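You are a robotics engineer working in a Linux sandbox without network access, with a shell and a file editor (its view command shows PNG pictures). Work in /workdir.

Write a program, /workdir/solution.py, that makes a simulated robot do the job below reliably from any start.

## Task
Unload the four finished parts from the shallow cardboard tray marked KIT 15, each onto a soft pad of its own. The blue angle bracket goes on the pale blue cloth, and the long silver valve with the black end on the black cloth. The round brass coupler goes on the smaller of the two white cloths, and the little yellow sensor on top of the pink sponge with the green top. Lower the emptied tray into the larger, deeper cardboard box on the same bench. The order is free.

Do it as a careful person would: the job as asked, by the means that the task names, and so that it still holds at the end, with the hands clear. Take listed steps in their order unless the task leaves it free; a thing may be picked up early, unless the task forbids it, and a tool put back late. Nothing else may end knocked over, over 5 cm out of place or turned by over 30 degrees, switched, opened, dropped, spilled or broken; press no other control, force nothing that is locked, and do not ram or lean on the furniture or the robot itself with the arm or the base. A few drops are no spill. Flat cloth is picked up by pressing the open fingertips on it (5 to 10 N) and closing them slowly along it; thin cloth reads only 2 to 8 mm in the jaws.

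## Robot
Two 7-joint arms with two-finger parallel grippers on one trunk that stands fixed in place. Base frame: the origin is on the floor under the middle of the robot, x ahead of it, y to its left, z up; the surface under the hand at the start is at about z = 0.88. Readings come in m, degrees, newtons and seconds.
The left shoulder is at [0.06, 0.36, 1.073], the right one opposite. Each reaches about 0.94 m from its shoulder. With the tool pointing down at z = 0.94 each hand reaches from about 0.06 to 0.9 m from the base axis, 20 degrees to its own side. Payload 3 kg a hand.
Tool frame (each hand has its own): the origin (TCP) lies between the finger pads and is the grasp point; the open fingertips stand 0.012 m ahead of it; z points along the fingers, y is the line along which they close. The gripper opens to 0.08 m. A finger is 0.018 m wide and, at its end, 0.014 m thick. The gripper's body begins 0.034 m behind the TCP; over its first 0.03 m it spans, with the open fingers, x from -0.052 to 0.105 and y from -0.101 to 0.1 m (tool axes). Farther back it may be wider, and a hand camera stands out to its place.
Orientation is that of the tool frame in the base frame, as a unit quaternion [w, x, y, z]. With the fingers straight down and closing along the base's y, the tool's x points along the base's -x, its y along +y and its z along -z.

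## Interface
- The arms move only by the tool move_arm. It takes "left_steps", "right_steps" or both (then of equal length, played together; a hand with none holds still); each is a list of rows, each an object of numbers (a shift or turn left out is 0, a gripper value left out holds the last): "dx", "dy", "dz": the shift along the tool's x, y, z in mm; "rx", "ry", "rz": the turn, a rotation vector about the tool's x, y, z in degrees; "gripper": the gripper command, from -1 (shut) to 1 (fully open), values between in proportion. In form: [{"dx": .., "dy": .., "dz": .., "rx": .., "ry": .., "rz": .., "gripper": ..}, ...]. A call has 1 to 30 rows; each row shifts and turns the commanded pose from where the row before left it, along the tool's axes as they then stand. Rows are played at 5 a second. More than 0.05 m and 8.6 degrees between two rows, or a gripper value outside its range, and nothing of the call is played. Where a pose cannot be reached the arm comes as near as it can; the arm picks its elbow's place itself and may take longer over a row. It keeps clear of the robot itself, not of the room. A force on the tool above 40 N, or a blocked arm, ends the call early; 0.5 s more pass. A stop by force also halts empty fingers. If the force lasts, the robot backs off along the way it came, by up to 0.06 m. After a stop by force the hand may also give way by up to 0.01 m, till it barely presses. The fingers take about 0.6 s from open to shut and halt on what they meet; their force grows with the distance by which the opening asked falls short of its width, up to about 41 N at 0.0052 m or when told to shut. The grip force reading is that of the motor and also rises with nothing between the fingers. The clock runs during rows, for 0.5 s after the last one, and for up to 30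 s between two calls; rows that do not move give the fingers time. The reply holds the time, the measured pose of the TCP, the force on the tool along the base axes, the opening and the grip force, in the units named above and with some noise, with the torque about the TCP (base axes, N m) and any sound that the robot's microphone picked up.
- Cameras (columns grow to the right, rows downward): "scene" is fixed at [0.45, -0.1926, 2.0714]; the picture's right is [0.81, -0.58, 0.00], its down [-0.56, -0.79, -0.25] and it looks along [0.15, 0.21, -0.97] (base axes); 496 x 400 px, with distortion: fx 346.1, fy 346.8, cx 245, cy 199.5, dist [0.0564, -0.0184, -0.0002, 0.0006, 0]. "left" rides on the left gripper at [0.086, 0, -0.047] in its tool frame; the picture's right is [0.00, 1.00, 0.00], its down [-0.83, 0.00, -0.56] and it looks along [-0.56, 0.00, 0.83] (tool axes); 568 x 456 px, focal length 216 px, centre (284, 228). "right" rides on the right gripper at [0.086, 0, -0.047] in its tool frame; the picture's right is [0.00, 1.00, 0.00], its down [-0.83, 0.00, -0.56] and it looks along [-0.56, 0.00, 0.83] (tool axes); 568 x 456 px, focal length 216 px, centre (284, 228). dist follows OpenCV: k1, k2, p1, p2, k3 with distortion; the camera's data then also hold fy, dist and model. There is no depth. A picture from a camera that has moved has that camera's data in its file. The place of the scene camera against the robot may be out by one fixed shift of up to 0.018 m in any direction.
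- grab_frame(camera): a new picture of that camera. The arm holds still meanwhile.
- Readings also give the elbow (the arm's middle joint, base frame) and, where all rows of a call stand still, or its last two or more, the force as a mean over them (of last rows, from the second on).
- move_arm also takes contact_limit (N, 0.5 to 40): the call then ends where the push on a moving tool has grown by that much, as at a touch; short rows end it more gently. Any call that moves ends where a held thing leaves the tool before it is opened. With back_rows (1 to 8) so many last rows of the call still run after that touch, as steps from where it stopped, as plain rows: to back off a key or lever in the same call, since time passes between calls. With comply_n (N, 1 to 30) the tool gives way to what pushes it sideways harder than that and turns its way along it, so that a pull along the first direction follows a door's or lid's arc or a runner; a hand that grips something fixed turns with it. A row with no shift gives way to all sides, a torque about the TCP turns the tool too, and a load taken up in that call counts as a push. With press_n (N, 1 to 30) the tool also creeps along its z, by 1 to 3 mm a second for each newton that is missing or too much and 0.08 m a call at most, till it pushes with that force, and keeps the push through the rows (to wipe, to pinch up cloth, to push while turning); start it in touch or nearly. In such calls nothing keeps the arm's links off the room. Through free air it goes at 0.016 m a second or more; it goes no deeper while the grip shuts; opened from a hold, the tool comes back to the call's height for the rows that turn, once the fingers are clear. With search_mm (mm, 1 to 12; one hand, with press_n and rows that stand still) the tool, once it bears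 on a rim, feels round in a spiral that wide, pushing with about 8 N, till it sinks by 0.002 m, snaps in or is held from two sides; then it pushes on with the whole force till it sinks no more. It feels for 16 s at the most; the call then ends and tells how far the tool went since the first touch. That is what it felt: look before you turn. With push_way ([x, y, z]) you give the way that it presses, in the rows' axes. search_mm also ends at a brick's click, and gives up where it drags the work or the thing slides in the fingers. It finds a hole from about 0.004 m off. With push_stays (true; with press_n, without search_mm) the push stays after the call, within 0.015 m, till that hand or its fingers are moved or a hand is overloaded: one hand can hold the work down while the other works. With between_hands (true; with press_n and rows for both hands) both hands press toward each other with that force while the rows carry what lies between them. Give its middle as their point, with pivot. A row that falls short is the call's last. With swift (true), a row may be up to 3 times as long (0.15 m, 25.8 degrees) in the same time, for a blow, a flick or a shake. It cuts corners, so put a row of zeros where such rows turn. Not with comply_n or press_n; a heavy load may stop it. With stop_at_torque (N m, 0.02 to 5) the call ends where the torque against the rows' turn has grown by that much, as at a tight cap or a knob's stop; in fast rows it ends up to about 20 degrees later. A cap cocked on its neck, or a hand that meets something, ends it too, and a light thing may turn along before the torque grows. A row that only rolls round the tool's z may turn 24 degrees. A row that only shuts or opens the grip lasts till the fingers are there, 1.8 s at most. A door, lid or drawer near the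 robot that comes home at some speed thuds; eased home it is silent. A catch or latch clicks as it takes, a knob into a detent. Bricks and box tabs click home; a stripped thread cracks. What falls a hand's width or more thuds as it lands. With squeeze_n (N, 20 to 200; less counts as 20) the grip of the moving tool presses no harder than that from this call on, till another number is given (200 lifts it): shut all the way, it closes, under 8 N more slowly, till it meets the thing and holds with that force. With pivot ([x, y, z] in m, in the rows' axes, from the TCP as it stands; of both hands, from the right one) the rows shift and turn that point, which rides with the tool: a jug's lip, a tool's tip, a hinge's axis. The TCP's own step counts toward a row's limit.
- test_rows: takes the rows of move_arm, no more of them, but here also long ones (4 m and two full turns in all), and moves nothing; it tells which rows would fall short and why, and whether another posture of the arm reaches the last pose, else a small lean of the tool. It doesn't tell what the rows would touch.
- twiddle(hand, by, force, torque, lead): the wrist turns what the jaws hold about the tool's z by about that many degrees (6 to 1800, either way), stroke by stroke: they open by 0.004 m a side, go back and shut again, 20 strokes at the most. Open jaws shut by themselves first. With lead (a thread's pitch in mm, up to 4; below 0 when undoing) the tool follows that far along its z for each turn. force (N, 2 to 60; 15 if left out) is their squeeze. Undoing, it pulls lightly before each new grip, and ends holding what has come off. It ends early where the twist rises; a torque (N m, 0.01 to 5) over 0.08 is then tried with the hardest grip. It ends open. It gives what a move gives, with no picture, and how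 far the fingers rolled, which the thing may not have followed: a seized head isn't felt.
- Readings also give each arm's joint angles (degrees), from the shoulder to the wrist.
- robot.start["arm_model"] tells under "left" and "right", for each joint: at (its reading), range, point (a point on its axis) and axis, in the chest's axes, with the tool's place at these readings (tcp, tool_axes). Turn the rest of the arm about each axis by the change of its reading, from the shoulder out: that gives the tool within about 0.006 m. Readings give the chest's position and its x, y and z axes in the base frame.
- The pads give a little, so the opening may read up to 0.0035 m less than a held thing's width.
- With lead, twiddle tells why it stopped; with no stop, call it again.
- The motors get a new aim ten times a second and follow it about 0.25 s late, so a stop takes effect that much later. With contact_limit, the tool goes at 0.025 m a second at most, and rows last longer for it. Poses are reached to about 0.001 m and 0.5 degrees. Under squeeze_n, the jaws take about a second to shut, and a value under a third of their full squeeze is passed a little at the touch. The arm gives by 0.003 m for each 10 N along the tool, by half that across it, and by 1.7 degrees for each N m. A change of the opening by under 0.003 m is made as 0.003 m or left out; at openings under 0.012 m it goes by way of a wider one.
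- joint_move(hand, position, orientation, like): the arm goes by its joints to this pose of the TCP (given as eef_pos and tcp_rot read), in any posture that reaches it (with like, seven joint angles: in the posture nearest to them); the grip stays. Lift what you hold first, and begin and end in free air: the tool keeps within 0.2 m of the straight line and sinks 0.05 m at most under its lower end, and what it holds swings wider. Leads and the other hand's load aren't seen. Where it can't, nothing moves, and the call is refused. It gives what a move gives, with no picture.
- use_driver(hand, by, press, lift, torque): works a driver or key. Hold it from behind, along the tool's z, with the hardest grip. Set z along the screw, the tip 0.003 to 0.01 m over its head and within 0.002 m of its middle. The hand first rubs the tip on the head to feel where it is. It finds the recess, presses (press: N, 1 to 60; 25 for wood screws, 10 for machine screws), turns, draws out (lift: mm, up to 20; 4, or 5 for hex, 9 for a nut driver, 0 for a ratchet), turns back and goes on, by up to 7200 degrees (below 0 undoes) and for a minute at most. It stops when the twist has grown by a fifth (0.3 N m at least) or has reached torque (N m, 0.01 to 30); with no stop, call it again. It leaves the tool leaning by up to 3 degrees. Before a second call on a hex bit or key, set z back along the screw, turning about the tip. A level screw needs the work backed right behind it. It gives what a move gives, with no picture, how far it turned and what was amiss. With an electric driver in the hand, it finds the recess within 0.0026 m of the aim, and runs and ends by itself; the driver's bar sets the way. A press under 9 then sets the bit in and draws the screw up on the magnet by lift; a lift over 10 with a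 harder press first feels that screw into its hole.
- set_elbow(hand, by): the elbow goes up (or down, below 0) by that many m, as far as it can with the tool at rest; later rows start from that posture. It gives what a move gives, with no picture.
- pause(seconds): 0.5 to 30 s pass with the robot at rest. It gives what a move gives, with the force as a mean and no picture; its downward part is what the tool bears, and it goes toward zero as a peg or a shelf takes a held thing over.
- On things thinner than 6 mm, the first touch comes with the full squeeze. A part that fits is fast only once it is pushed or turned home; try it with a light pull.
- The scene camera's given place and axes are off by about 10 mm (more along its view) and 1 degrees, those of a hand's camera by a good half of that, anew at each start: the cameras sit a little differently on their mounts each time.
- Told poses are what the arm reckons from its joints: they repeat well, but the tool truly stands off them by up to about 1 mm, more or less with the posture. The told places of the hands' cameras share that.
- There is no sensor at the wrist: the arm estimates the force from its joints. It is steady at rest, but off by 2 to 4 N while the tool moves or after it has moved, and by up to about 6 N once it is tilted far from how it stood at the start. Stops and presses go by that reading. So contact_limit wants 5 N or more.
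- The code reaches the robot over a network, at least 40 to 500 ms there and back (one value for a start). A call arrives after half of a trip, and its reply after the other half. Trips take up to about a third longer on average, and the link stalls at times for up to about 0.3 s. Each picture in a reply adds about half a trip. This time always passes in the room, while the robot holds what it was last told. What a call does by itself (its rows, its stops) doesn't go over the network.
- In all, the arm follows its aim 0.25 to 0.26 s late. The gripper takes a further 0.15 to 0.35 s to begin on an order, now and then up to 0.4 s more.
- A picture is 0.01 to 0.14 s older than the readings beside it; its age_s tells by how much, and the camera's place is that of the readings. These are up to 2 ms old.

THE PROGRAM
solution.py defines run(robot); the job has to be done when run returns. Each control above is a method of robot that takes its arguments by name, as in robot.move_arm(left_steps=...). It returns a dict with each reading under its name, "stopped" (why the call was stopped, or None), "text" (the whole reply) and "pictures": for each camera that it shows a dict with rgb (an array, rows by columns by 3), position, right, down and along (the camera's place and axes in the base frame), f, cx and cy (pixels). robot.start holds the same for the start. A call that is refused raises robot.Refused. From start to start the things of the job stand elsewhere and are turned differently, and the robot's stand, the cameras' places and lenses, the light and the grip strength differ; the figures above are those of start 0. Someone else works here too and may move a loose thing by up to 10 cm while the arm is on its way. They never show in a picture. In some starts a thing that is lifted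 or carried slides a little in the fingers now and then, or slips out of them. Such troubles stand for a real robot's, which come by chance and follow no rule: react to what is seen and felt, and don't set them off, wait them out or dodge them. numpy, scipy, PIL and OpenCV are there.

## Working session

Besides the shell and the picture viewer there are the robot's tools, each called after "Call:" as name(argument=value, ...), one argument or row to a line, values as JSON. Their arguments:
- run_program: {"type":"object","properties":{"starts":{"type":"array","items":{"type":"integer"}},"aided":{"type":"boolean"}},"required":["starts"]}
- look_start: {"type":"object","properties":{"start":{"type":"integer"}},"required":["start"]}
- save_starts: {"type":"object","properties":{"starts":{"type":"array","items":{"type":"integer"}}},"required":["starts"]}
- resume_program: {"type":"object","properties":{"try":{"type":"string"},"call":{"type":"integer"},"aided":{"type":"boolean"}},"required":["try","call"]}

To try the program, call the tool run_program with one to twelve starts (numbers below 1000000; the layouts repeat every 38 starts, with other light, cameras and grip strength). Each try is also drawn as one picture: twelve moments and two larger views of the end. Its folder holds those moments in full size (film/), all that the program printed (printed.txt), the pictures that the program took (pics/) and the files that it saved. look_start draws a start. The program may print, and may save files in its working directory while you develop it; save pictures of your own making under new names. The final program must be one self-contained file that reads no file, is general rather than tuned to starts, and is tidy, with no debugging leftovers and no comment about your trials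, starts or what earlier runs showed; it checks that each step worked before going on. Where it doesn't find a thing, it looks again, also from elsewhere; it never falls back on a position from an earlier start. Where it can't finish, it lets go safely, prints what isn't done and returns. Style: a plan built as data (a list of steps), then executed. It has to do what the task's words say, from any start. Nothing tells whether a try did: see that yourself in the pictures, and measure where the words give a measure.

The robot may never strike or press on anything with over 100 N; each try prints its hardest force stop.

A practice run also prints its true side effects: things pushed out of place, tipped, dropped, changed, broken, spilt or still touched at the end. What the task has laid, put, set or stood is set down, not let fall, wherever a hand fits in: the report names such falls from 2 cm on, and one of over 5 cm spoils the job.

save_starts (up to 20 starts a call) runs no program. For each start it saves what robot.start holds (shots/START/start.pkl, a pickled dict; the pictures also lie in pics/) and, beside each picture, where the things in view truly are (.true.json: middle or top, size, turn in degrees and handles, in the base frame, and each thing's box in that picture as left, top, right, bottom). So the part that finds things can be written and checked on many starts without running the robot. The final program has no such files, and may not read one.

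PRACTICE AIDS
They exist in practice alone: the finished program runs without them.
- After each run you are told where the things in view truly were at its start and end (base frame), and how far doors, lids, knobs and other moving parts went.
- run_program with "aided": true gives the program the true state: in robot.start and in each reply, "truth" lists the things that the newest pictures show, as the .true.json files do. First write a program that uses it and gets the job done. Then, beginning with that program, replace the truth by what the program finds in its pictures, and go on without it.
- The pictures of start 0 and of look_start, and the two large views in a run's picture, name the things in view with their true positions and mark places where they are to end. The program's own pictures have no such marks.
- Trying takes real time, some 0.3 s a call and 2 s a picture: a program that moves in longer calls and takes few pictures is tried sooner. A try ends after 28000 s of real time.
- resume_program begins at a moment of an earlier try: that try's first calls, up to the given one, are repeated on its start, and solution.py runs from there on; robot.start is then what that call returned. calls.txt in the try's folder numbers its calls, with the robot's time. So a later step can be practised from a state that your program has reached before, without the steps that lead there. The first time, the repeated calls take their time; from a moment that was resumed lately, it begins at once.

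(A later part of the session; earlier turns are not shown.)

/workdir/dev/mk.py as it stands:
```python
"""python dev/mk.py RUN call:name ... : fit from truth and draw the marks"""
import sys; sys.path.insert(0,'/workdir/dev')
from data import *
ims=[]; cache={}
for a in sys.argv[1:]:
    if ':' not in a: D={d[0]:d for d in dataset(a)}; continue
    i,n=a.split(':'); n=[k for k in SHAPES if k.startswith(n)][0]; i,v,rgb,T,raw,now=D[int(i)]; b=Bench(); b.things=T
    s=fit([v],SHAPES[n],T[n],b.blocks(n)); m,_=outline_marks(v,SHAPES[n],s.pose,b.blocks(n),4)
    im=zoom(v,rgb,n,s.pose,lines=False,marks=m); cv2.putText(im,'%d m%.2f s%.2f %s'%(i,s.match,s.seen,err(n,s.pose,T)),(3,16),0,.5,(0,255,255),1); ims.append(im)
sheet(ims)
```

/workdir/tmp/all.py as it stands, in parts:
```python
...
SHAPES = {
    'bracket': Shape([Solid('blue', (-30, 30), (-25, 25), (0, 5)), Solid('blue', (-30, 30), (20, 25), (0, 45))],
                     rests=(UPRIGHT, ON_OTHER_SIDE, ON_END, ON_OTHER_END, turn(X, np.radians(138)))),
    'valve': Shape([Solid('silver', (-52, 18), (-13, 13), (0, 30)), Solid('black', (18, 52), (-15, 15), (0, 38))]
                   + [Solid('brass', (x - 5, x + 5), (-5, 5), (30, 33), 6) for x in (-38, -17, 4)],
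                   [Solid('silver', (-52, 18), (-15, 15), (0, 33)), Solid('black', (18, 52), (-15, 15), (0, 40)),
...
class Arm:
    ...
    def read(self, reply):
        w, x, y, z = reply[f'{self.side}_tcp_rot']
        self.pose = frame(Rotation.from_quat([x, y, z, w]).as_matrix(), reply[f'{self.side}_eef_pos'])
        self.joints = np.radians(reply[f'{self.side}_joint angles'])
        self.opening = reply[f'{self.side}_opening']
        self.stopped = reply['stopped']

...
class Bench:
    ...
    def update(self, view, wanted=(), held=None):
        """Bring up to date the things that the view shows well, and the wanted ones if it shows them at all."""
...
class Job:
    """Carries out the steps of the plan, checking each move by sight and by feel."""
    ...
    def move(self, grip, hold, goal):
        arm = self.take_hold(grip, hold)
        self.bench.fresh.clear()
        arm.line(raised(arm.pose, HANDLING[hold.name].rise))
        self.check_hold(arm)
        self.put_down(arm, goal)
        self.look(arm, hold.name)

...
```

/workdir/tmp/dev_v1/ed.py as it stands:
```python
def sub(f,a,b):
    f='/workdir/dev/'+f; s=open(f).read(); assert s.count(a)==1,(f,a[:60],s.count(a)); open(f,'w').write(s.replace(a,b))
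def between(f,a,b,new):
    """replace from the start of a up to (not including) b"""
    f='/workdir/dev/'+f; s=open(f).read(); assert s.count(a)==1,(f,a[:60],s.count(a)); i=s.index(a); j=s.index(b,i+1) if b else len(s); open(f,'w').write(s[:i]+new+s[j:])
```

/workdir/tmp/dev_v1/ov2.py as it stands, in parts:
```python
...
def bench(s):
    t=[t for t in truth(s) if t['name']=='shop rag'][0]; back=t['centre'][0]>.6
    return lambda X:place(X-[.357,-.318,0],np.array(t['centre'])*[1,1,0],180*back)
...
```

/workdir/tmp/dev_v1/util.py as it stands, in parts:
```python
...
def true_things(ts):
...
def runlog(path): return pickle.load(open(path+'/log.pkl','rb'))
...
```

```bash
cd /workdir
cat > dev/zlog.py <<'E'


# ---- dev logging (not part of the final program)
import pickle as _pickle, time as _time, traceback as _tb, builtins as _b, sys as _sys
_run, _init, _jobs, _notes, _said = run, Job.__init__, [], [], []
def _new(self, robot): _init(self, robot); _jobs.append(self)
Job.__init__ = _new
def print(*a):
    t = ' '.join(map(str, a)); _notes.append(t)
    if _said.count(t) < 2: _b.print(t)
    _said.append(t)
def _snap():
    j = _jobs[-1]; f = _sys._getframe(2); where = []
    while f: where.append(f.f_code.co_name); f = f.f_back
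    s = dict(things=dict(j.bench.things), doubtful=set(j.bench.doubtful), holds=[a.hold and tuple(a.hold) for a in j.arms],
             cams=[(a.camera.offset.copy(), a.camera.grey.copy()) for a in j.arms], notes=list(_notes), cpu=_time.process_time(),
             where=where[:where.index('run')][::-1])
    _notes.clear(); return s
class _Logged:
    def __init__(s, robot):
        s._r = robot; s.start = robot.start; s.Refused = robot.Refused; s.log = [('start', {}, dict(robot.start))]
    def __getattr__(s, name):
        f = getattr(s._r, name)
        def call(**k):
            snap = _snap(); r = f(**k); s.log.append((name, k, dict(r, snap=snap)))
            return r
        return call
def run(robot):
    L = _Logged(robot); t = _time.process_time()
    try: _run(L)
    except Exception: _tb.print_exc(file=_sys.stdout)
    finally:
        _b.print('cpu', round(_time.process_time() - t, 1)); L.log[0][2]['end'] = (lambda: _snap())(); _pickle.dump(L.log, open('log.pkl', 'wb'))
E
cat > dev/replay.py <<'E'
"""python dev/replay.py RUN : replay with the present code, write snapshots into the log if it follows to the end"""
import sys,os; sys.path.insert(0,'/workdir/dev')
import util as U, shutil
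os.system('cat /workdir/dev/p[0-9].py /workdir/dev/zlog.py > /workdir/tmp/sol_%d.py'%os.getpid()); exec(open('/workdir/tmp/sol_%d.py'%os.getpid()).read())
class Replay:
    class Refused(Exception): pass
    def __init__(s,L): s.L=L; s.start=L[0][2]; s.i=0
    def __getattr__(s,name):
        def call(**k):
            s.i+=1; n,_,r=s.L[s.i]
            if n!=name: raise RuntimeError(f'diverged {s.i} {n} {name}')
            return r
        return call
for r in sys.argv[1:]:
    R=Replay(U.runlog('/workdir/runs/'+r)); os.makedirs('/workdir/tmp/'+r,exist_ok=True); os.chdir('/workdir/tmp/'+r); run(R)
    if R.i==len(R.L)-1: shutil.move('log.pkl','/workdir/runs/'+r+'/log.pkl')
    else: _b.print('DIVERGED',r,R.i)
E
cat > dev/tr.py <<'E'
"""python dev/tr.py RUN [from to]: compact trace"""
import sys; sys.path.insert(0,'/workdir/dev')
import util as U, numpy as np
from t2 import err, SHAPES
L=U.runlog('/workdir/runs/'+sys.argv[1]); a,b=(int(sys.argv[2]),int(sys.argv[3])) if len(sys.argv)>2 else (0,9999); T={}; prev=None; last=''
for i,(n,k,r) in enumerate(L[1:]+[('end',{},dict(snap=L[0][2]['end']))],1):
    s=r['snap']; out=[]
    if prev and L[i-1][0]=='grab_frame' or i==8:
        for name,p in s['things'].items():
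            q=prev['things'].get(name)
            if q is None or np.abs(p-q)[:3,3].max()>.004 or np.abs(p-q).max()>.15:
                e=1000*np.linalg.norm((p-T[name])[:2,3]) if name in T else -1
                if i!=8 or e>5 or p[2,2]<.9: out.append('%s(%.3f,%.3f%s)e%.0f'%(name,*p[:2,3],'' if p[2,2]>.9 else ' tilted',e))
        if s['doubtful']!=prev['doubtful']: out.append('doubt='+','.join(s['doubtful']))
    T.update(U.true_things(r.get('truth',[]))); 
    if a<=i<=b:
        if out: print('      ->',' '.join(out))
        for t in dict.fromkeys(s['notes']): print('      !!',t)
        w='/'.join(x for x in s['where'] if x not in('carry_out','transfer','move','travel','swing','play','line','put_down','approach','look','<genexpr>','make_sure_of')); w,last=('"' if w==last else w),w
        if n=='grab_frame': print(i,'pic',k['camera'][0],w)
        elif n!='end':
            h=k.get('hand') or('left' if 'left_steps' in k else 'right')
            print(i,n[0],h[0],'%.0f'%r['time_s'],'%.3f %.3f %.3f'%tuple(r[h+'_eef_pos']),'o%.1f'%(1000*r[h+'_opening']),w,(r['stopped'] or '').split(': ')[-1][:25])
    prev=s
E
export OMP_NUM_THREADS=1; (timeout 560 python dev/replay.py 008_start3 008_start22 008_start2 > tmp/r1.txt & timeout 560 python dev/replay.py 008_start1 008_start27 008_start8 > tmp/r2.txt; wait); grep -i -A3 "diverged\|Error" tmp/r?.txt; python dev/tr.py 008_start1 8 8;python dev/tr.py 008_start1 40 99
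```

```text
8 j r 23 0.519 -0.501 1.210 o79.9 take_hold/park 
40 m r 86 0.868 -0.111 0.910 o29.8 try_landing/lower the force on the tool cha
41 p r 88 0.868 -0.111 0.910 o29.8 try_landing/lower/check_hold 
42 m r 89 0.868 -0.111 0.909 o43.7 release/set_fingers 
43 m r 90 0.867 -0.111 0.969 o43.7 release 
44 pic r 
45 j r 98 0.520 -0.499 1.210 o43.7 take_hold/park 
46 j l 101 0.503 0.233 1.088 o73.9 take_hold 
47 j l 103 0.562 0.099 0.968 o73.9 " 
48 m l 104 0.562 0.099 0.968 o46.8 take_hold/set_fingers 
49 pic l take_hold
50 m l 106 0.562 0.099 0.958 o46.8 " 
51 m l 108 0.563 0.098 0.908 o46.8 " 
52 m l 110 0.563 0.098 0.908 o24.0 take_hold/set_fingers 
53 m l 112 0.562 0.098 0.968 o24.0  
54 j l 116 0.935 0.412 0.966 o24.0 try_landing 
55 pic l "
      -> coupler(0.932,0.410)e0
      !! the coupler cannot be set down as it is held
56 j l 127 0.796 0.333 1.158 o24.0 inspect/look_at 
57 pic l "
      -> coupler(0.784,0.326 tilted)e8
58 j l 130 0.756 0.162 1.128 o24.0 " 
59 pic l "
      -> coupler(0.742,0.161 tilted)e9
      !! the coupler cannot be set down as it is held
      !! done: bracket to the blue cloth
      !! done: valve to the black cloth
      !! NOT done: coupler to the small white cloth
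      !! NOT done: sensor to the sponge
      !! NOT done: tray to the box
```

```bash
cd /workdir; ls; ls dev runs; wc -l dev/p*.py
```

```text
dev
pics
runs
shots
solution.py
start0
tmp
dev:
ba.py
base.py
build.sh
col.py
data.py
ed.py
kin.py
lib.py
mk.py
ov.py
ov2.py
ov3.py
ov4.py
ov5.py
p0.py
p2.py
p3.py
p4.py
p5.py
p6.py
replay.py
sheet.py
t1.py
t2.py
t3.py
t4.py
t5.py
t6.py
t7.py
t8.py
tr.py
util.py
zlog.py

runs:
003_start0
004_start0
005_start0
005_start1
005_start10
005_start11
005_start2
005_start3
005_start4
005_start5
005_start6
005_start7
005_start8
005_start9
006_start0
007_start0
008_start1
008_start2
008_start22
008_start27
008_start3
008_start8
  168 dev/p0.py
  339 dev/p2.py
  150 dev/p3.py
  298 dev/p4.py
  103 dev/p5.py
  367 dev/p6.py
 1425 total
```

```bash
cd /workdir; cat dev/p0.py
```

```text
"""Unload the kit tray onto the soft pads, then lower the tray into the shipping box.

The hand cameras are calibrated on the fingertips, and every thing is located by fitting its shape to
the pictures. Grips, set-downs and routes are chosen with a model of the arms and of what was seen.
Lengths are in metres, angles in radians unless named otherwise, poses are 4 x 4 matrices.
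"""
from collections import namedtuple
from itertools import product

import cv2
import numpy as np
from scipy.optimize import least_squares
from scipy.spatial.transform import Rotation

# ---------------------------------------------------------------------------------------- geometry

X, Y, Z = np.eye(3)


def turn(axis, angle):
    """Rotation matrices about one axis, for an angle or an array of angles."""
    x, y, z = axis
    cross = np.array([[0, -z, y], [z, 0, -x], [-y, x, 0]], float)
    angle = np.asarray(angle, float)[..., None, None]
    return np.eye(3) + np.sin(angle) * cross + (1 - np.cos(angle)) * (cross @ cross)


def frame(rotation=np.eye(3), position=(0, 0, 0)):
    rotation, position = np.asarray(rotation, float), np.asarray(position, float)
    pose = np.zeros(np.broadcast_shapes(rotation.shape[:-2], position.shape[:-1]) + (4, 4))
    pose[..., :3, :3], pose[..., :3, 3], pose[..., 3, 3] = rotation, position, 1
    return pose


def twist(values):
    """The pose given by a shift and a rotation vector."""
    return frame(Rotation.from_rotvec(values[3:]).as_matrix(), values[:3])


def apply(pose, points):
    return points @ np.swapaxes(pose[..., :3, :3], -1, -2) + pose[..., None, :3, 3]


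def raised(pose, height):
    return frame(position=(0, 0, height)) @ pose


def unit(vectors):
    return vectors / np.maximum(np.linalg.norm(vectors, axis=-1, keepdims=True), 1e-9)


def heading(pose):
    return np.arctan2(pose[1, 0], pose[0, 0])


def shortfall(value, wanted):
    """A cost that grows from 0 to 1 as the value falls from what is wanted to nothing."""
    return (np.maximum(wanted - value, 0) / wanted) ** 2


def gap(pose, other):
    """How far two poses lie apart, as a distance and an angle."""
    between = np.linalg.inv(pose) @ other
    return np.linalg.norm(between[:3, 3]), Rotation.from_matrix(between[:3, :3]).magnitude()


# ------------------------------------------------------------------------------------------ shapes

class Solid:
    """A box, or a round prism standing in that box, of one material. Extents are given in mm."""

    def __init__(self, material, x, y, z, sides=4):
        self.material = material
        low, high = np.array([x, y, z], float).T / 1000
        self.centre, self.half = (low + high) / 2, (high - low) / 2
        angles = (np.arange(sides) + 0.5) * 2 * np.pi / sides
        ring = np.c_[np.cos(angles), np.sin(angles), 0 * angles] * (np.sqrt(2) if sides == 4 else 1)
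        self.corners = self.centre + np.r_[ring - Z, ring + Z] * self.half

    def edges(self):
        """Points along the edges: place, direction, and the normals of the two faces that meet there."""
        foot, top = np.split(self.corners, 2)
        walls = unit(np.cross(np.roll(foot, -1, 0) - foot, Z))
        lines = []
        for i in range(len(foot)):
            after = (i + 1) % len(foot)
            lines += [(foot[i], foot[after], walls[i], -Z), (top[i], top[after], walls[i], Z),
                      (foot[i], top[i], walls[i], walls[i - 1])]
        spacing = max(0.004, self.half.max() / 8)
        rows = []
        for start, end, one, other in lines:
            count = int(np.linalg.norm(end - start) / spacing + 0.5)
            rows += [(start + (end - start) * (k + 1) / (count + 1), unit(end - start), one, other)
                     for k in range(count)]
        return np.array(rows)


class Shape:
    """What a thing looks like (solids), what it blocks (blocks) and the ways it can lie (rests)."""

    def __init__(self, solids, blocks=None, rests=(np.eye(3),), period=360):
        self.solids, self.blocks, self.rests, self.period = solids, blocks or solids, rests, period
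        self.edges = [solid.edges() for solid in solids]
        self.corners = np.concatenate([solid.corners for solid in solids])
        self.low, self.high = self.corners.min(0), self.corners.max(0)
        self.middle = (self.low + self.high) / 2
        self.radius = np.linalg.norm(self.high - self.low) / 2

    def lying(self, rotation, x, y, floor):
        """The pose, with this rotation, that has the middle over (x, y) and rests on the floor."""
        middle, lowest = rotation @ self.middle, (self.corners @ rotation[2]).min()
        return frame(rotation, (x - middle[0], y - middle[1], floor - lowest))


def slab(material, length, width, height, period=180):
    return Shape([Solid(material, (-length / 2, length / 2), (-width / 2, width / 2), (0, height))], period=period)


def carton(length, width, height, wall=4):
    x, y = length / 2, width / 2
    sheets = [((-x, x), (-y, y), (0, wall)),
              ((-x, x), (-y, wall - y), (0, height)), ((-x, x), (y - wall, y), (0, height)),
              ((-x, wall - x), (-y, y), (0, height)), ((x - wall, x), (-y, y), (0, height))]
    return Shape([Solid('card', (-x, x), (-y, y), (0, height))], [Solid('card', *s) for s in sheets], period=180)


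UPRIGHT, ON_SIDE, ON_OTHER_SIDE, ON_BACK = (turn(X, a * np.pi / 2) for a in (0, 1, -1, 2))
ON_END, ON_OTHER_END = turn(Y, -np.pi / 2), turn(Y, np.pi / 2)

SHAPES = {
    'bracket': Shape([Solid('blue', (-30, 30), (-25, 25), (0, 5)), Solid('blue', (-30, 30), (20, 25), (0, 45))],
                     rests=(UPRIGHT, ON_OTHER_SIDE, ON_END, ON_OTHER_END, turn(X, np.radians(138)))),
    'valve': Shape([Solid('silver', (-52, 18), (-13, 13), (0, 30)), Solid('black', (18, 52), (-15, 15), (0, 38))]
                   + [Solid('brass', (x - 5, x + 5), (-5, 5), (30, 33), 6) for x in (-38, -17, 4)],
                   [Solid('silver', (-52, 18), (-15, 15), (0, 33)), Solid('black', (18, 52), (-15, 15), (0, 40)),
                    Solid('plug', (25, 46), (-11, 11), (40, 53))],
                   rests=(UPRIGHT, ON_SIDE, ON_OTHER_SIDE)),
    'coupler': Shape([Solid('brass', (-12.5, 12.5), (-12.5, 12.5), (0, 19), 10),
                      Solid('silver', (-13.5, 13.5), (-13.5, 13.5), (19, 41), 10),
                      Solid('steel', (-14, 14), (-14, 14), (41, 42), 10),
                      Solid('bore', (-6.5, 6.5), (-6.5, 6.5), (41.7, 42), 18)],
                     [Solid('body', (-12, 12), (-12, 12), (0, 42))], rests=(UPRIGHT, ON_SIDE, ON_BACK)),
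    'sensor': Shape([Solid('yellow', (-27, 13), (-13, 13), (0, 22)), Solid('silver', (13, 27), (-5, 5), (6, 16))],
                    rests=(UPRIGHT, ON_SIDE, ON_END)),
    'tray': carton(240, 180, 45),
    'box': carton(300, 240, 90),
    'blue cloth': slab('pale', 220, 220, 1, 90),
    'black cloth': slab('black', 220, 220, 1, 90),
    'large white cloth': slab('white', 220, 220, 1, 90),
    'small white cloth': slab('rag', 157, 157, 2, 90),
    'sponge': Shape([Solid('green', (-45, 45), (-30, 30), (24, 32)), Solid('pink', (-45, 45), (-30, 30), (0, 24))],
                    period=180),
    # The ink mixer is bolted to the bench, so it also tells where the rail, the shelf and the press behind it are.
    'mixer': Shape([Solid('olive', (-130, 130), (-130, 130), (0, 100)),
                    Solid('olive', (118, 130), (-126, 126), (100, 255)),
                    Solid('olive', (130, 155), (-130, 130), (0, 4))],
                   [Solid('body', (-130, 130), (-131, 131), (0, 257)),
                    Solid('handle', (-170, -130), (-110, 110), (30, 220)),
                    Solid('flange', (130, 155), (-130, 130), (0, 8)),
                    Solid('tubs', (-330, -100), (-500, -180), (0, 125)),
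                    Solid('rail', (320, 360), (-900, 1150), (0, 70)),
                    Solid('post', (322, 355), (1115, 1150), (70, 700)),
                    Solid('post', (322, 355), (-70, -35), (70, 700)),
                    Solid('shelf', (80, 360), (-900, 1150), (700, 1000)),
                    Solid('press', (620, 900), (-900, 0), (0, 520))]),
}
BENCH, SHEET = 0.88, 0.004
BETWEEN_ARMS = np.array([0.52, 0, BENCH])
```

```bash
cd /workdir; cat dev/p2.py
```

```text
# ------------------------------------------------------------------------------------------ vision

ANY = 9
# Each material as soft ranges (zero, full, full, zero) of its brightness against the bench's, of the
# strength and hue (degrees) of its log colour ratios, and of its cream tint.
MATERIALS = {
    'card': dict(strength=(0.1, 0.38, 0.8, 1.1), hue=(36, 48, 65, 72)),
    'blue': dict(strength=(0.15, 0.55, ANY, 10), hue=(195, 210, 255, 270)),
    'yellow': dict(strength=(0.45, 0.9, ANY, 10), hue=(58, 66, 86, 96)),
    'brass': dict(strength=(0.3, 0.8, ANY, 10), hue=(42, 52, 76, 86)),
    'bore': dict(strength=(0.15, 0.6, ANY, 10), hue=(42, 52, 80, 95)),
    'olive': dict(strength=(0.12, 0.6, ANY, 10), hue=(64, 71, 95, 110)),
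    'green': dict(strength=(0.1, 0.45, ANY, 10), hue=(115, 132, 170, 190)),
    'pink': dict(strength=(0.1, 0.3, ANY, 10), hue=(300, 320, 370, 390)),
    'pale': dict(strength=(0.02, 0.11, 0.2, 0.35), hue=(180, 205, 255, 280), light=(0.6, 0.9, ANY, 10)),
    'silver': dict(strength=(-2, -1, 0.08, 0.42), light=(0.35, 0.75, ANY, 10)),
    'steel': dict(strength=(-2, -1, 0.12, 0.42), light=(0.15, 0.4, ANY, 10)),
    'black': dict(strength=(-2, -1, 0.3, 0.9), light=(-2, -1, 0.3, 0.75)),
    'white': dict(strength=(-2, -1, 0.08, 0.14), cream=(-0.15, 0.4, ANY, 10)),
    'pad': dict(light=(-2, -1, 0.1, 0.9)),
}
MATERIALS['rag'] = MATERIALS['white']
# How closely an outline can be told, in metres; a rag is only roughly square.
GRAIN = dict.fromkeys(MATERIALS, 0.001) | {'rag': 0.0025}
NOMINAL_MOUNT = frame(np.array([[0, -0.8269, -0.5623], [1, 0, 0], [0, -0.5623, 0.8269]]), (0.086, 0, -0.047))
PAD_FACE = dict(x=0.0088, inner=0.0015, outer=0.0091, rear=-0.0065, tip=0.0093)

EDGE_SIDE = np.array([[1, 2, 3, 3, 3, 2, 0, 0, 0, 0, 0, 0, 0]], np.float32) / 14

Marks = namedtuple('Marks', 'points normals targets offsets found')
Sighting = namedtuple('Sighting', 'pose match seen')


def colour_features(rgb):
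    """Log brightness and the log ratios red : green and green : blue."""
    sharp, soft = (np.log(cv2.GaussianBlur(rgb.astype(np.float32), (0, 0), blur) + 4) for blur in (0.6, 1.1))
    return np.dstack([sharp.max(2), soft[..., 0] - soft[..., 1], soft[..., 1] - soft[..., 2]])


def sample(image, pixels):
    flat = pixels.reshape(-1, pixels.shape[-2], 2).astype(np.float32)
    return cv2.remap(image, flat, None, cv2.INTER_LINEAR).reshape(pixels.shape[:-1] + image.shape[2:])


class Camera:
    """What is learnt about one hand camera: how it sits on its mount, and what grey looks like to it."""

    def __init__(self):
        self.offset = np.zeros(6)
        self.grey = np.zeros(3, np.float32)

    def balance(self, views):
        pixels = np.concatenate([view.features[:280:4, ::4].reshape(-1, 3) for view in views])
        pixels = pixels[pixels[:, 0] > np.percentile(pixels[:, 0], 35)]
        for width in (0.25, 0.15, 0.08):
            self.grey = np.median(pixels[np.hypot(*(pixels - self.grey)[:, 1:].T) < width], 0)


class View:
    """One picture of a hand camera."""

    def __init__(self, picture, camera, opening):
        self.camera, self.opening = camera, opening
        self.told = frame(np.array([picture[k] for k in ('right', 'down', 'along')]).T, picture['position'])
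        self.focal, self.centre = picture['f'], np.array([picture['cx'], picture['cy']])
        self.features = colour_features(picture['rgb'])
        self.maps, self.mask = {}, None

    def pose(self, offset=None):
        return self.told @ twist(self.camera.offset if offset is None else offset)

    def tool(self):
        return self.told @ np.linalg.inv(NOMINAL_MOUNT)

    def project(self, points, offset=None):
        """Pixels of base-frame points; those behind the camera land far outside the picture."""
        pose = self.pose(offset)
        local = (points - pose[:3, 3]) @ pose[:3, :3]
        return local[..., :2] / np.maximum(local[..., 2:], 1e-4) * self.focal + self.centre

    def likeness(self, material):
        """How much each pixel looks like the material, from 0 to 1."""
        if material not in self.maps:
            light, red, yellow = np.moveaxis(self.features - self.camera.grey, 2, 0)
            values = dict(light=np.exp(light), strength=np.hypot(red, yellow), cream=light + 4 * (yellow - red),
                          hue=(np.degrees(np.arctan2(yellow, red)) - 30) % 360 + 30)
            grades = [np.interp(values[k], span, (0, 1, 1, 0)) for k, span in MATERIALS[material].items()]
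            self.maps[material] = np.prod(grades, 0).astype(np.float32)
        return self.maps[material]

    def unobstructed(self):
        """1 where the picture shows the room, 0 where it shows the hand."""
        if self.mask is None:
            self.mask = np.ones(self.features.shape[:2], np.float32)
            for solid in hand_outline(self.opening):
                pixels = self.project(apply(self.tool(), solid.corners)).clip(-3000, 3000)
                cv2.fillConvexPoly(self.mask, cv2.convexHull(pixels.astype(np.int32)), 0)
            self.mask = cv2.erode(self.mask, np.ones((7, 7)), borderValue=0)
        return self.mask

    def blank_out(self, shape, pose):
        """Count a thing that the hand holds as part of the hand."""
        camera, (height, width) = self.pose(), self.unobstructed().shape
        columns, rows = np.meshgrid(np.arange(1.5, width, 4), np.arange(1.5, height, 4))
        rays = np.c_[(np.c_[columns.ravel(), rows.ravel()] - self.centre) / self.focal, np.ones(rows.size)]
        free = np.min([crossings(camera[:3, 3], apply(camera, rays), pose, block) for block in shape.blocks], 0) > 1
        self.mask *= cv2.resize(cv2.erode(np.float32(free).reshape(rows.shape), np.ones((5, 5))), (width, height))

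    def trace(self, material, points, directions, outward, reach):
        """Search across a model's outline for where the material ends or, failing that, where its shade changes.

        Distances in the picture are counted in pixels, or in the material's grain where that is larger."""
        pixels = self.project(points)
        along = unit(self.project(points + 0.001 * directions) - pixels)
        normals = along[:, ::-1] * (1, -1)
        normals *= np.sign(((self.project(points + 0.001 * outward) - pixels) * normals).sum(1))[:, None]
        distances = np.linalg.norm(points - self.told[:3, 3], axis=1, keepdims=True)
        zoom = np.maximum(1, GRAIN[material] * self.focal / distances)
        steps = np.arange(-reach - 3, reach + 3.1, 0.5)
        lines = pixels[:, None] + steps[:, None] * (zoom * normals)[:, None]
        beside = [lines + k * (zoom * along)[:, None] for k in (-1.5, 0, 1.5)]
        profile = np.dstack([np.mean([sample(image, line) for line in beside], 0)
                             for image in (self.likeness(material), self.features)])
        inside, outside = (cv2.filter2D(profile, -1, kernel)[:, 6:-6] for kernel in (EDGE_SIDE, EDGE_SIDE[:, ::-1]))
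        change, steps = inside - outside, steps[6:-6]
        contrast = np.maximum(np.linalg.norm(change[..., 1:] * (1, 1.5, 1.5), axis=2) - 0.04, 0)
        drops = np.maximum(change[..., 0], 0.7 * inside[..., 0] * contrast / (contrast + 0.2))
        best = (drops * (1 - 0.3 * np.abs(steps) / reach)).argmax(1)
        rows, inner = np.arange(len(best)), best.clip(1, len(steps) - 2)
        before, peak, after = (drops[rows, inner + k] for k in (-1, 0, 1))
        offsets = steps[inner] + 0.25 * ((after - before) / np.maximum(2 * peak - before - after, 1e-6)).clip(-2, 2)
        found = (peak > 0.17) & (best == inner)
        return Marks(points, normals / zoom, pixels + offsets[:, None] * zoom * normals, offsets, found)


def hand_outline(opening):
    """The fingers and the body of a hand as its own camera sees them, in the tool frame."""
    half = opening * 500
    solids = [Solid('hand', (-20, 22), (-100, 100), (-42, -34))]
    for sign in (-1, 1):
        for inner, outer, z in ((-2, 15, (-10, 11)), (6, 21, (-20, -8)), (8, 27, (-34, -18))):
            solids.append(Solid('hand', (-11, 11), sorted((sign * (half + inner), sign * (half + outer))), z))
    return solids


def crossings(eye, points, pose, solid):
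    """Where the sight lines enter a slightly shrunk solid, as a share of the way to the points (inf: nowhere)."""
    start = (eye - pose[:3, 3]) @ pose[:3, :3] - solid.centre
    way = (points - eye) @ pose[:3, :3] + 1e-12
    half = np.maximum(solid.half - 0.001, 0.0003)
    near, far = (-np.sign(way) * half - start) / way, (np.sign(way) * half - start) / way
    return np.where((near.max(1) < far.min(1)) & (far.min(1) > 0), near.max(1), np.inf)


def outline_marks(view, shape, pose, others, reach):
    """Trace the part of a thing's outline that this view can show. Also gives the size of the whole outline."""
    eye, marks, total = view.pose()[:3, 3], [], 0
    for solid, edges in zip(shape.solids, shape.edges):
        points = apply(pose, edges[:, 0])
        directions, one, other = (edges[:, k] @ pose[:3, :3].T for k in (1, 2, 3))
        facing, sight = (((eye - points) * one).sum(1) > 0) != (((eye - points) * other).sum(1) > 0), unit(eye - points)
        keep = facing & (np.abs((sight * directions).sum(1)) < 0.9)
        total += keep.sum()
        keep &= sample(view.unobstructed(), view.project(points).clip(-9, 2000)) > 0.99
        if not keep.any():
            continue
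        for place, block in [(pose, s) for s in shape.solids if s is not solid] + others:
            entry = crossings(eye, points, place, block)
            keep &= entry == np.inf if block.material == solid.material else entry > 0.99
        if keep.any():
            marks.append(view.trace(solid.material, points[keep], directions[keep], (one + other)[keep], reach))
    return (Marks(*map(np.concatenate, zip(*marks))) if marks else None), total


def misfit(view, marks, move=np.eye(4), offset=None):
    """Distances in the picture between the moved outline and the edges that were found."""
    pixels = view.project(apply(move, marks.points[marks.found]), offset)
    return ((pixels - marks.targets[marks.found]) * marks.normals[marks.found]).sum(1)


def shifted(shape, pose, values):
    """The move by a shift and a rotation vector about the middle of a thing."""
    middle = frame(position=apply(pose, shape.middle[None])[0])
    return middle @ twist(values) @ np.linalg.inv(middle)


ON_PLANE, IN_SPACE = np.eye(6)[[0, 1, 5]], np.eye(6)


def fit(views, shape, pose, others=(), reaches=(9, 5, 3), freedoms=ON_PLANE):
    """Move a thing from a first guess till its outline lies on the edges in the pictures."""
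    scale = np.repeat([0.01, 0.01 / shape.radius], 3)
    for reach in reaches:
        traced = [(view, outline_marks(view, shape, pose, list(others), reach)[0]) for view in views]
        traced = [(view, marks) for view, marks in traced if marks is not None]
        if sum(marks.found.sum() for _, marks in traced) < 8:
            break

        def errors(values):
            move = shifted(shape, pose, values @ freedoms * scale)
            return np.concatenate([misfit(view, marks, move) for view, marks in traced] + [values])

        values = least_squares(errors, np.zeros(len(freedoms)), loss='cauchy', f_scale=reach / 3, max_nfev=8).x
        pose = shifted(shape, pose, values @ freedoms * scale) @ pose
    return judge(views, shape, pose, others)


def judge(views, shape, pose, others=()):
    """The share of the outline in view that lies on edges, and how much of the outline the best view shows."""
    hits = shown = seen = 0
    for view in views:
        marks, total = outline_marks(view, shape, pose, list(others), 4)
        if marks is not None:
            hits += (marks.found * np.exp(-(marks.offsets / 2.5) ** 2)).sum()
            shown += len(marks.found)
            seen = max(seen, len(marks.found) / total)
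    return Sighting(pose, hits / (shown + 4), seen)


def guess_mixer(views):
    """The mixer's likeliest pose, square to the robot and to one side: where its walls part olive from the rest."""
    pairs = [((140, y, 4), (173, y, 0)) for y in (-90, -30, 30, 90)]
    for side, k in product((-1, 1), range(4)):
        pairs += [((60 * k - 90, 130 * side, 15), (60 * k - 90, 148 * side, 0)),
                  ((-112, 130 * side, 20 + 20 * k), (-148, 130 * side, 20 + 20 * k)),
                  ((112, 130 * side, 30 + 20 * k), (148, 130 * side, 30 + 20 * k)),
                  ((130, 112 * side, 120 + 35 * k), (130, 148 * side, 120 + 35 * k))]
    x, y = np.mgrid[0.2:1.1:0.012, -1:1:0.012].reshape(2, -1)
    poses = frame(turn(Z, np.pi * (y > 0)), np.c_[x, y, np.full_like(x, BENCH)])
    score = 0
    for view in views:
        inner, outer = (view.project(apply(poses, points / 1000)).clip(-9, 2000) for points in np.swapaxes(pairs, 0, 1))
        shown = sample(view.unobstructed(), inner) * sample(view.unobstructed(), outer)
        score += (shown * (sample(view.likeness('olive'), inner) - sample(view.likeness('olive'), outer))).sum(1)
    return poses[score.argmax()], score.max()


def guesses(views, shape, rest, area, floor, count, taken=()):
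    """Likely poses of a thing in an area (x from, x to, y from, y to) and off the taken places, by its plan view."""
    cell = np.clip(shape.radius / 14, 0.0025, 0.01)
    rim = int(shape.radius * 1.2 / cell) + 4
    xs, ys = (np.arange(low - rim * cell, high + rim * cell, cell) for low, high in np.reshape(area, (2, 2)))
    base = shape.lying(rest, 0, 0, floor)
    layers = []
    for solid in shape.solids:
        corners = apply(base, solid.corners)
        height = 0.85 * corners[:, 2].max() + 0.15 * corners[:, 2].min()
        grid = np.stack(np.broadcast_arrays(xs[None], ys[:, None], height), -1)
        total = weight = 0
        for view in views:
            pixels = view.project(grid).clip(-9, 2000)
            shown = sample(view.unobstructed(), pixels)
            total, weight = total + shown * (sample(view.likeness(solid.material), pixels) - 0.3), weight + shown
        layers.append((corners, total / np.maximum(weight, 1)))
    yaws = np.radians(np.arange(0, shape.period, 15))
    scores = np.zeros((len(yaws), len(ys), len(xs)), np.float32)
    for score, yaw in zip(scores, yaws):
        for corners, layer in layers:
            inside = np.zeros((2 * rim + 1,) * 2, np.float32)
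            plan = (corners @ turn(Z, yaw).T)[:, :2] / cell + rim
            cv2.fillConvexPoly(inside, cv2.convexHull(np.round(plan).astype(np.int32)), 1)
            ring = cv2.dilate(inside, np.ones((7, 7))) - inside
            score += cv2.filter2D(layer, -1, inside / inside.sum() - 0.8 * ring / ring.sum())
    scores, xs, ys = scores[:, rim:-rim, rim:-rim], xs[rim:-rim], ys[rim:-rim]
    spots = np.stack(np.broadcast_arrays(xs[None], ys[:, None], BENCH), -1)
    for pose, other in taken:
        local = np.abs(apply(np.linalg.inv(pose), spots) - other.middle)[..., :2]
        scores[:, (local < (other.high - other.middle)[:2] + 0.6 * (shape.high - shape.middle)[:2].min()).all(-1)] = 0
    poses = []
    for _ in range(count):
        k, row, column = np.unravel_index(scores.argmax(), scores.shape)
        if scores[k, row, column] < 0.12:
            break
        poses.append(shape.lying(turn(Z, yaws[k]) @ rest, xs[column], ys[row], floor))
        like = np.arange(k - 2, k + 3) % len(yaws)
        scores[like, max(row - 6, 0):row + 7, max(column - 6, 0):column + 7] = 0
    return poses


def pad_edges(opening):
    """The tip and outer edges of the black face of both finger pads: points, directions, outward."""
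    face, rows = PAD_FACE, []
    for sign, share in product((-1, 1), np.linspace(0.2, 0.8, 5)):
        y = sign * (opening / 2 + face['inner'] + share * (face['outer'] - face['inner']))
        z = face['rear'] + share * (face['tip'] - face['rear'])
        rows += [((face['x'], y, face['tip']), Y, Z), ((face['x'], sign * (opening / 2 + face['outer']), z), Z, sign * Y)]
    return np.swapaxes(np.array(rows), 0, 1)


def pad_marks(view, reach):
    points, directions, outward = pad_edges(view.opening)
    tool = view.tool()
    return view.trace('pad', apply(tool, points), directions @ tool[:3, :3].T, outward @ tool[:3, :3].T, reach)


def align_on_pads(camera, views):
    """A first estimate of the camera's shift on its mount, from where its pictures show the finger pads."""
    dark = cv2.GaussianBlur(np.mean([view.likeness('pad') for view in views], 0), (0, 0), 1.5)
    points, _, outward = pad_edges(views[0].opening)
    probes = np.concatenate([points + depth * outward for depth in (0.0015, -0.0015, -0.006)])
    probes, weights = apply(np.linalg.inv(NOMINAL_MOUNT), probes), np.repeat([-1, 1, 0.5], len(points))
    steps = np.arange(-0.024, 0.0241, 0.001)
    shifts = np.stack(np.meshgrid(steps, steps, 0, indexing='ij'), -1).reshape(-1, 3)
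    best = []
    for depth in np.arange(-0.04, 0.0401, 0.002):
        local = probes - (shifts + depth * Z)[:, None]
        score = sample(dark, local[..., :2] / local[..., 2:] * views[0].focal + views[0].centre) @ weights
        best.append((score.max(), *shifts[score.argmax(), :2], depth))
    camera.offset = np.r_[max(best)[1:], 0, 0, 0]


def calibrate(cameras, views, things, blocks):
    """Refine the cameras' offsets and the things' poses together, on the pads and on the things' outlines."""
    names = list(things)
    for reach in (5, 3, 3):
        pads = [(view, pad_marks(view, reach)) for view in views]
        traced = [(view, name, outline_marks(view, SHAPES[name], things[name], blocks(name), reach)[0])
                  for view in views for name in names]

        def unpack(values):
            offsets = dict(zip(cameras, values[:6 * len(cameras)].reshape(-1, 6) * 0.008))
            moves = values[6 * len(cameras):].reshape(-1, 3) * (0.01, 0.01, 0.1) @ ON_PLANE
            return offsets, {name: shifted(SHAPES[name], things[name], move) for name, move in zip(names, moves)}

        def errors(values):
            offsets, moves = unpack(values)
            return np.concatenate([misfit(view, marks, offset=offsets[view.camera]) for view, marks in pads]
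                                  + [misfit(view, marks, moves[name], offsets[view.camera])
                                     for view, name, marks in traced if marks is not None] + [values])

        start = np.r_[np.concatenate([camera.offset for camera in cameras]) / 0.008, np.zeros(3 * len(names))]
        offsets, moves = unpack(least_squares(errors, start, loss='cauchy', f_scale=reach / 3, max_nfev=10).x)
        for camera in cameras:
            camera.offset = offsets[camera]
        things.update({name: moves[name] @ things[name] for name in names})
    for view in views:
        view.mask = None
```

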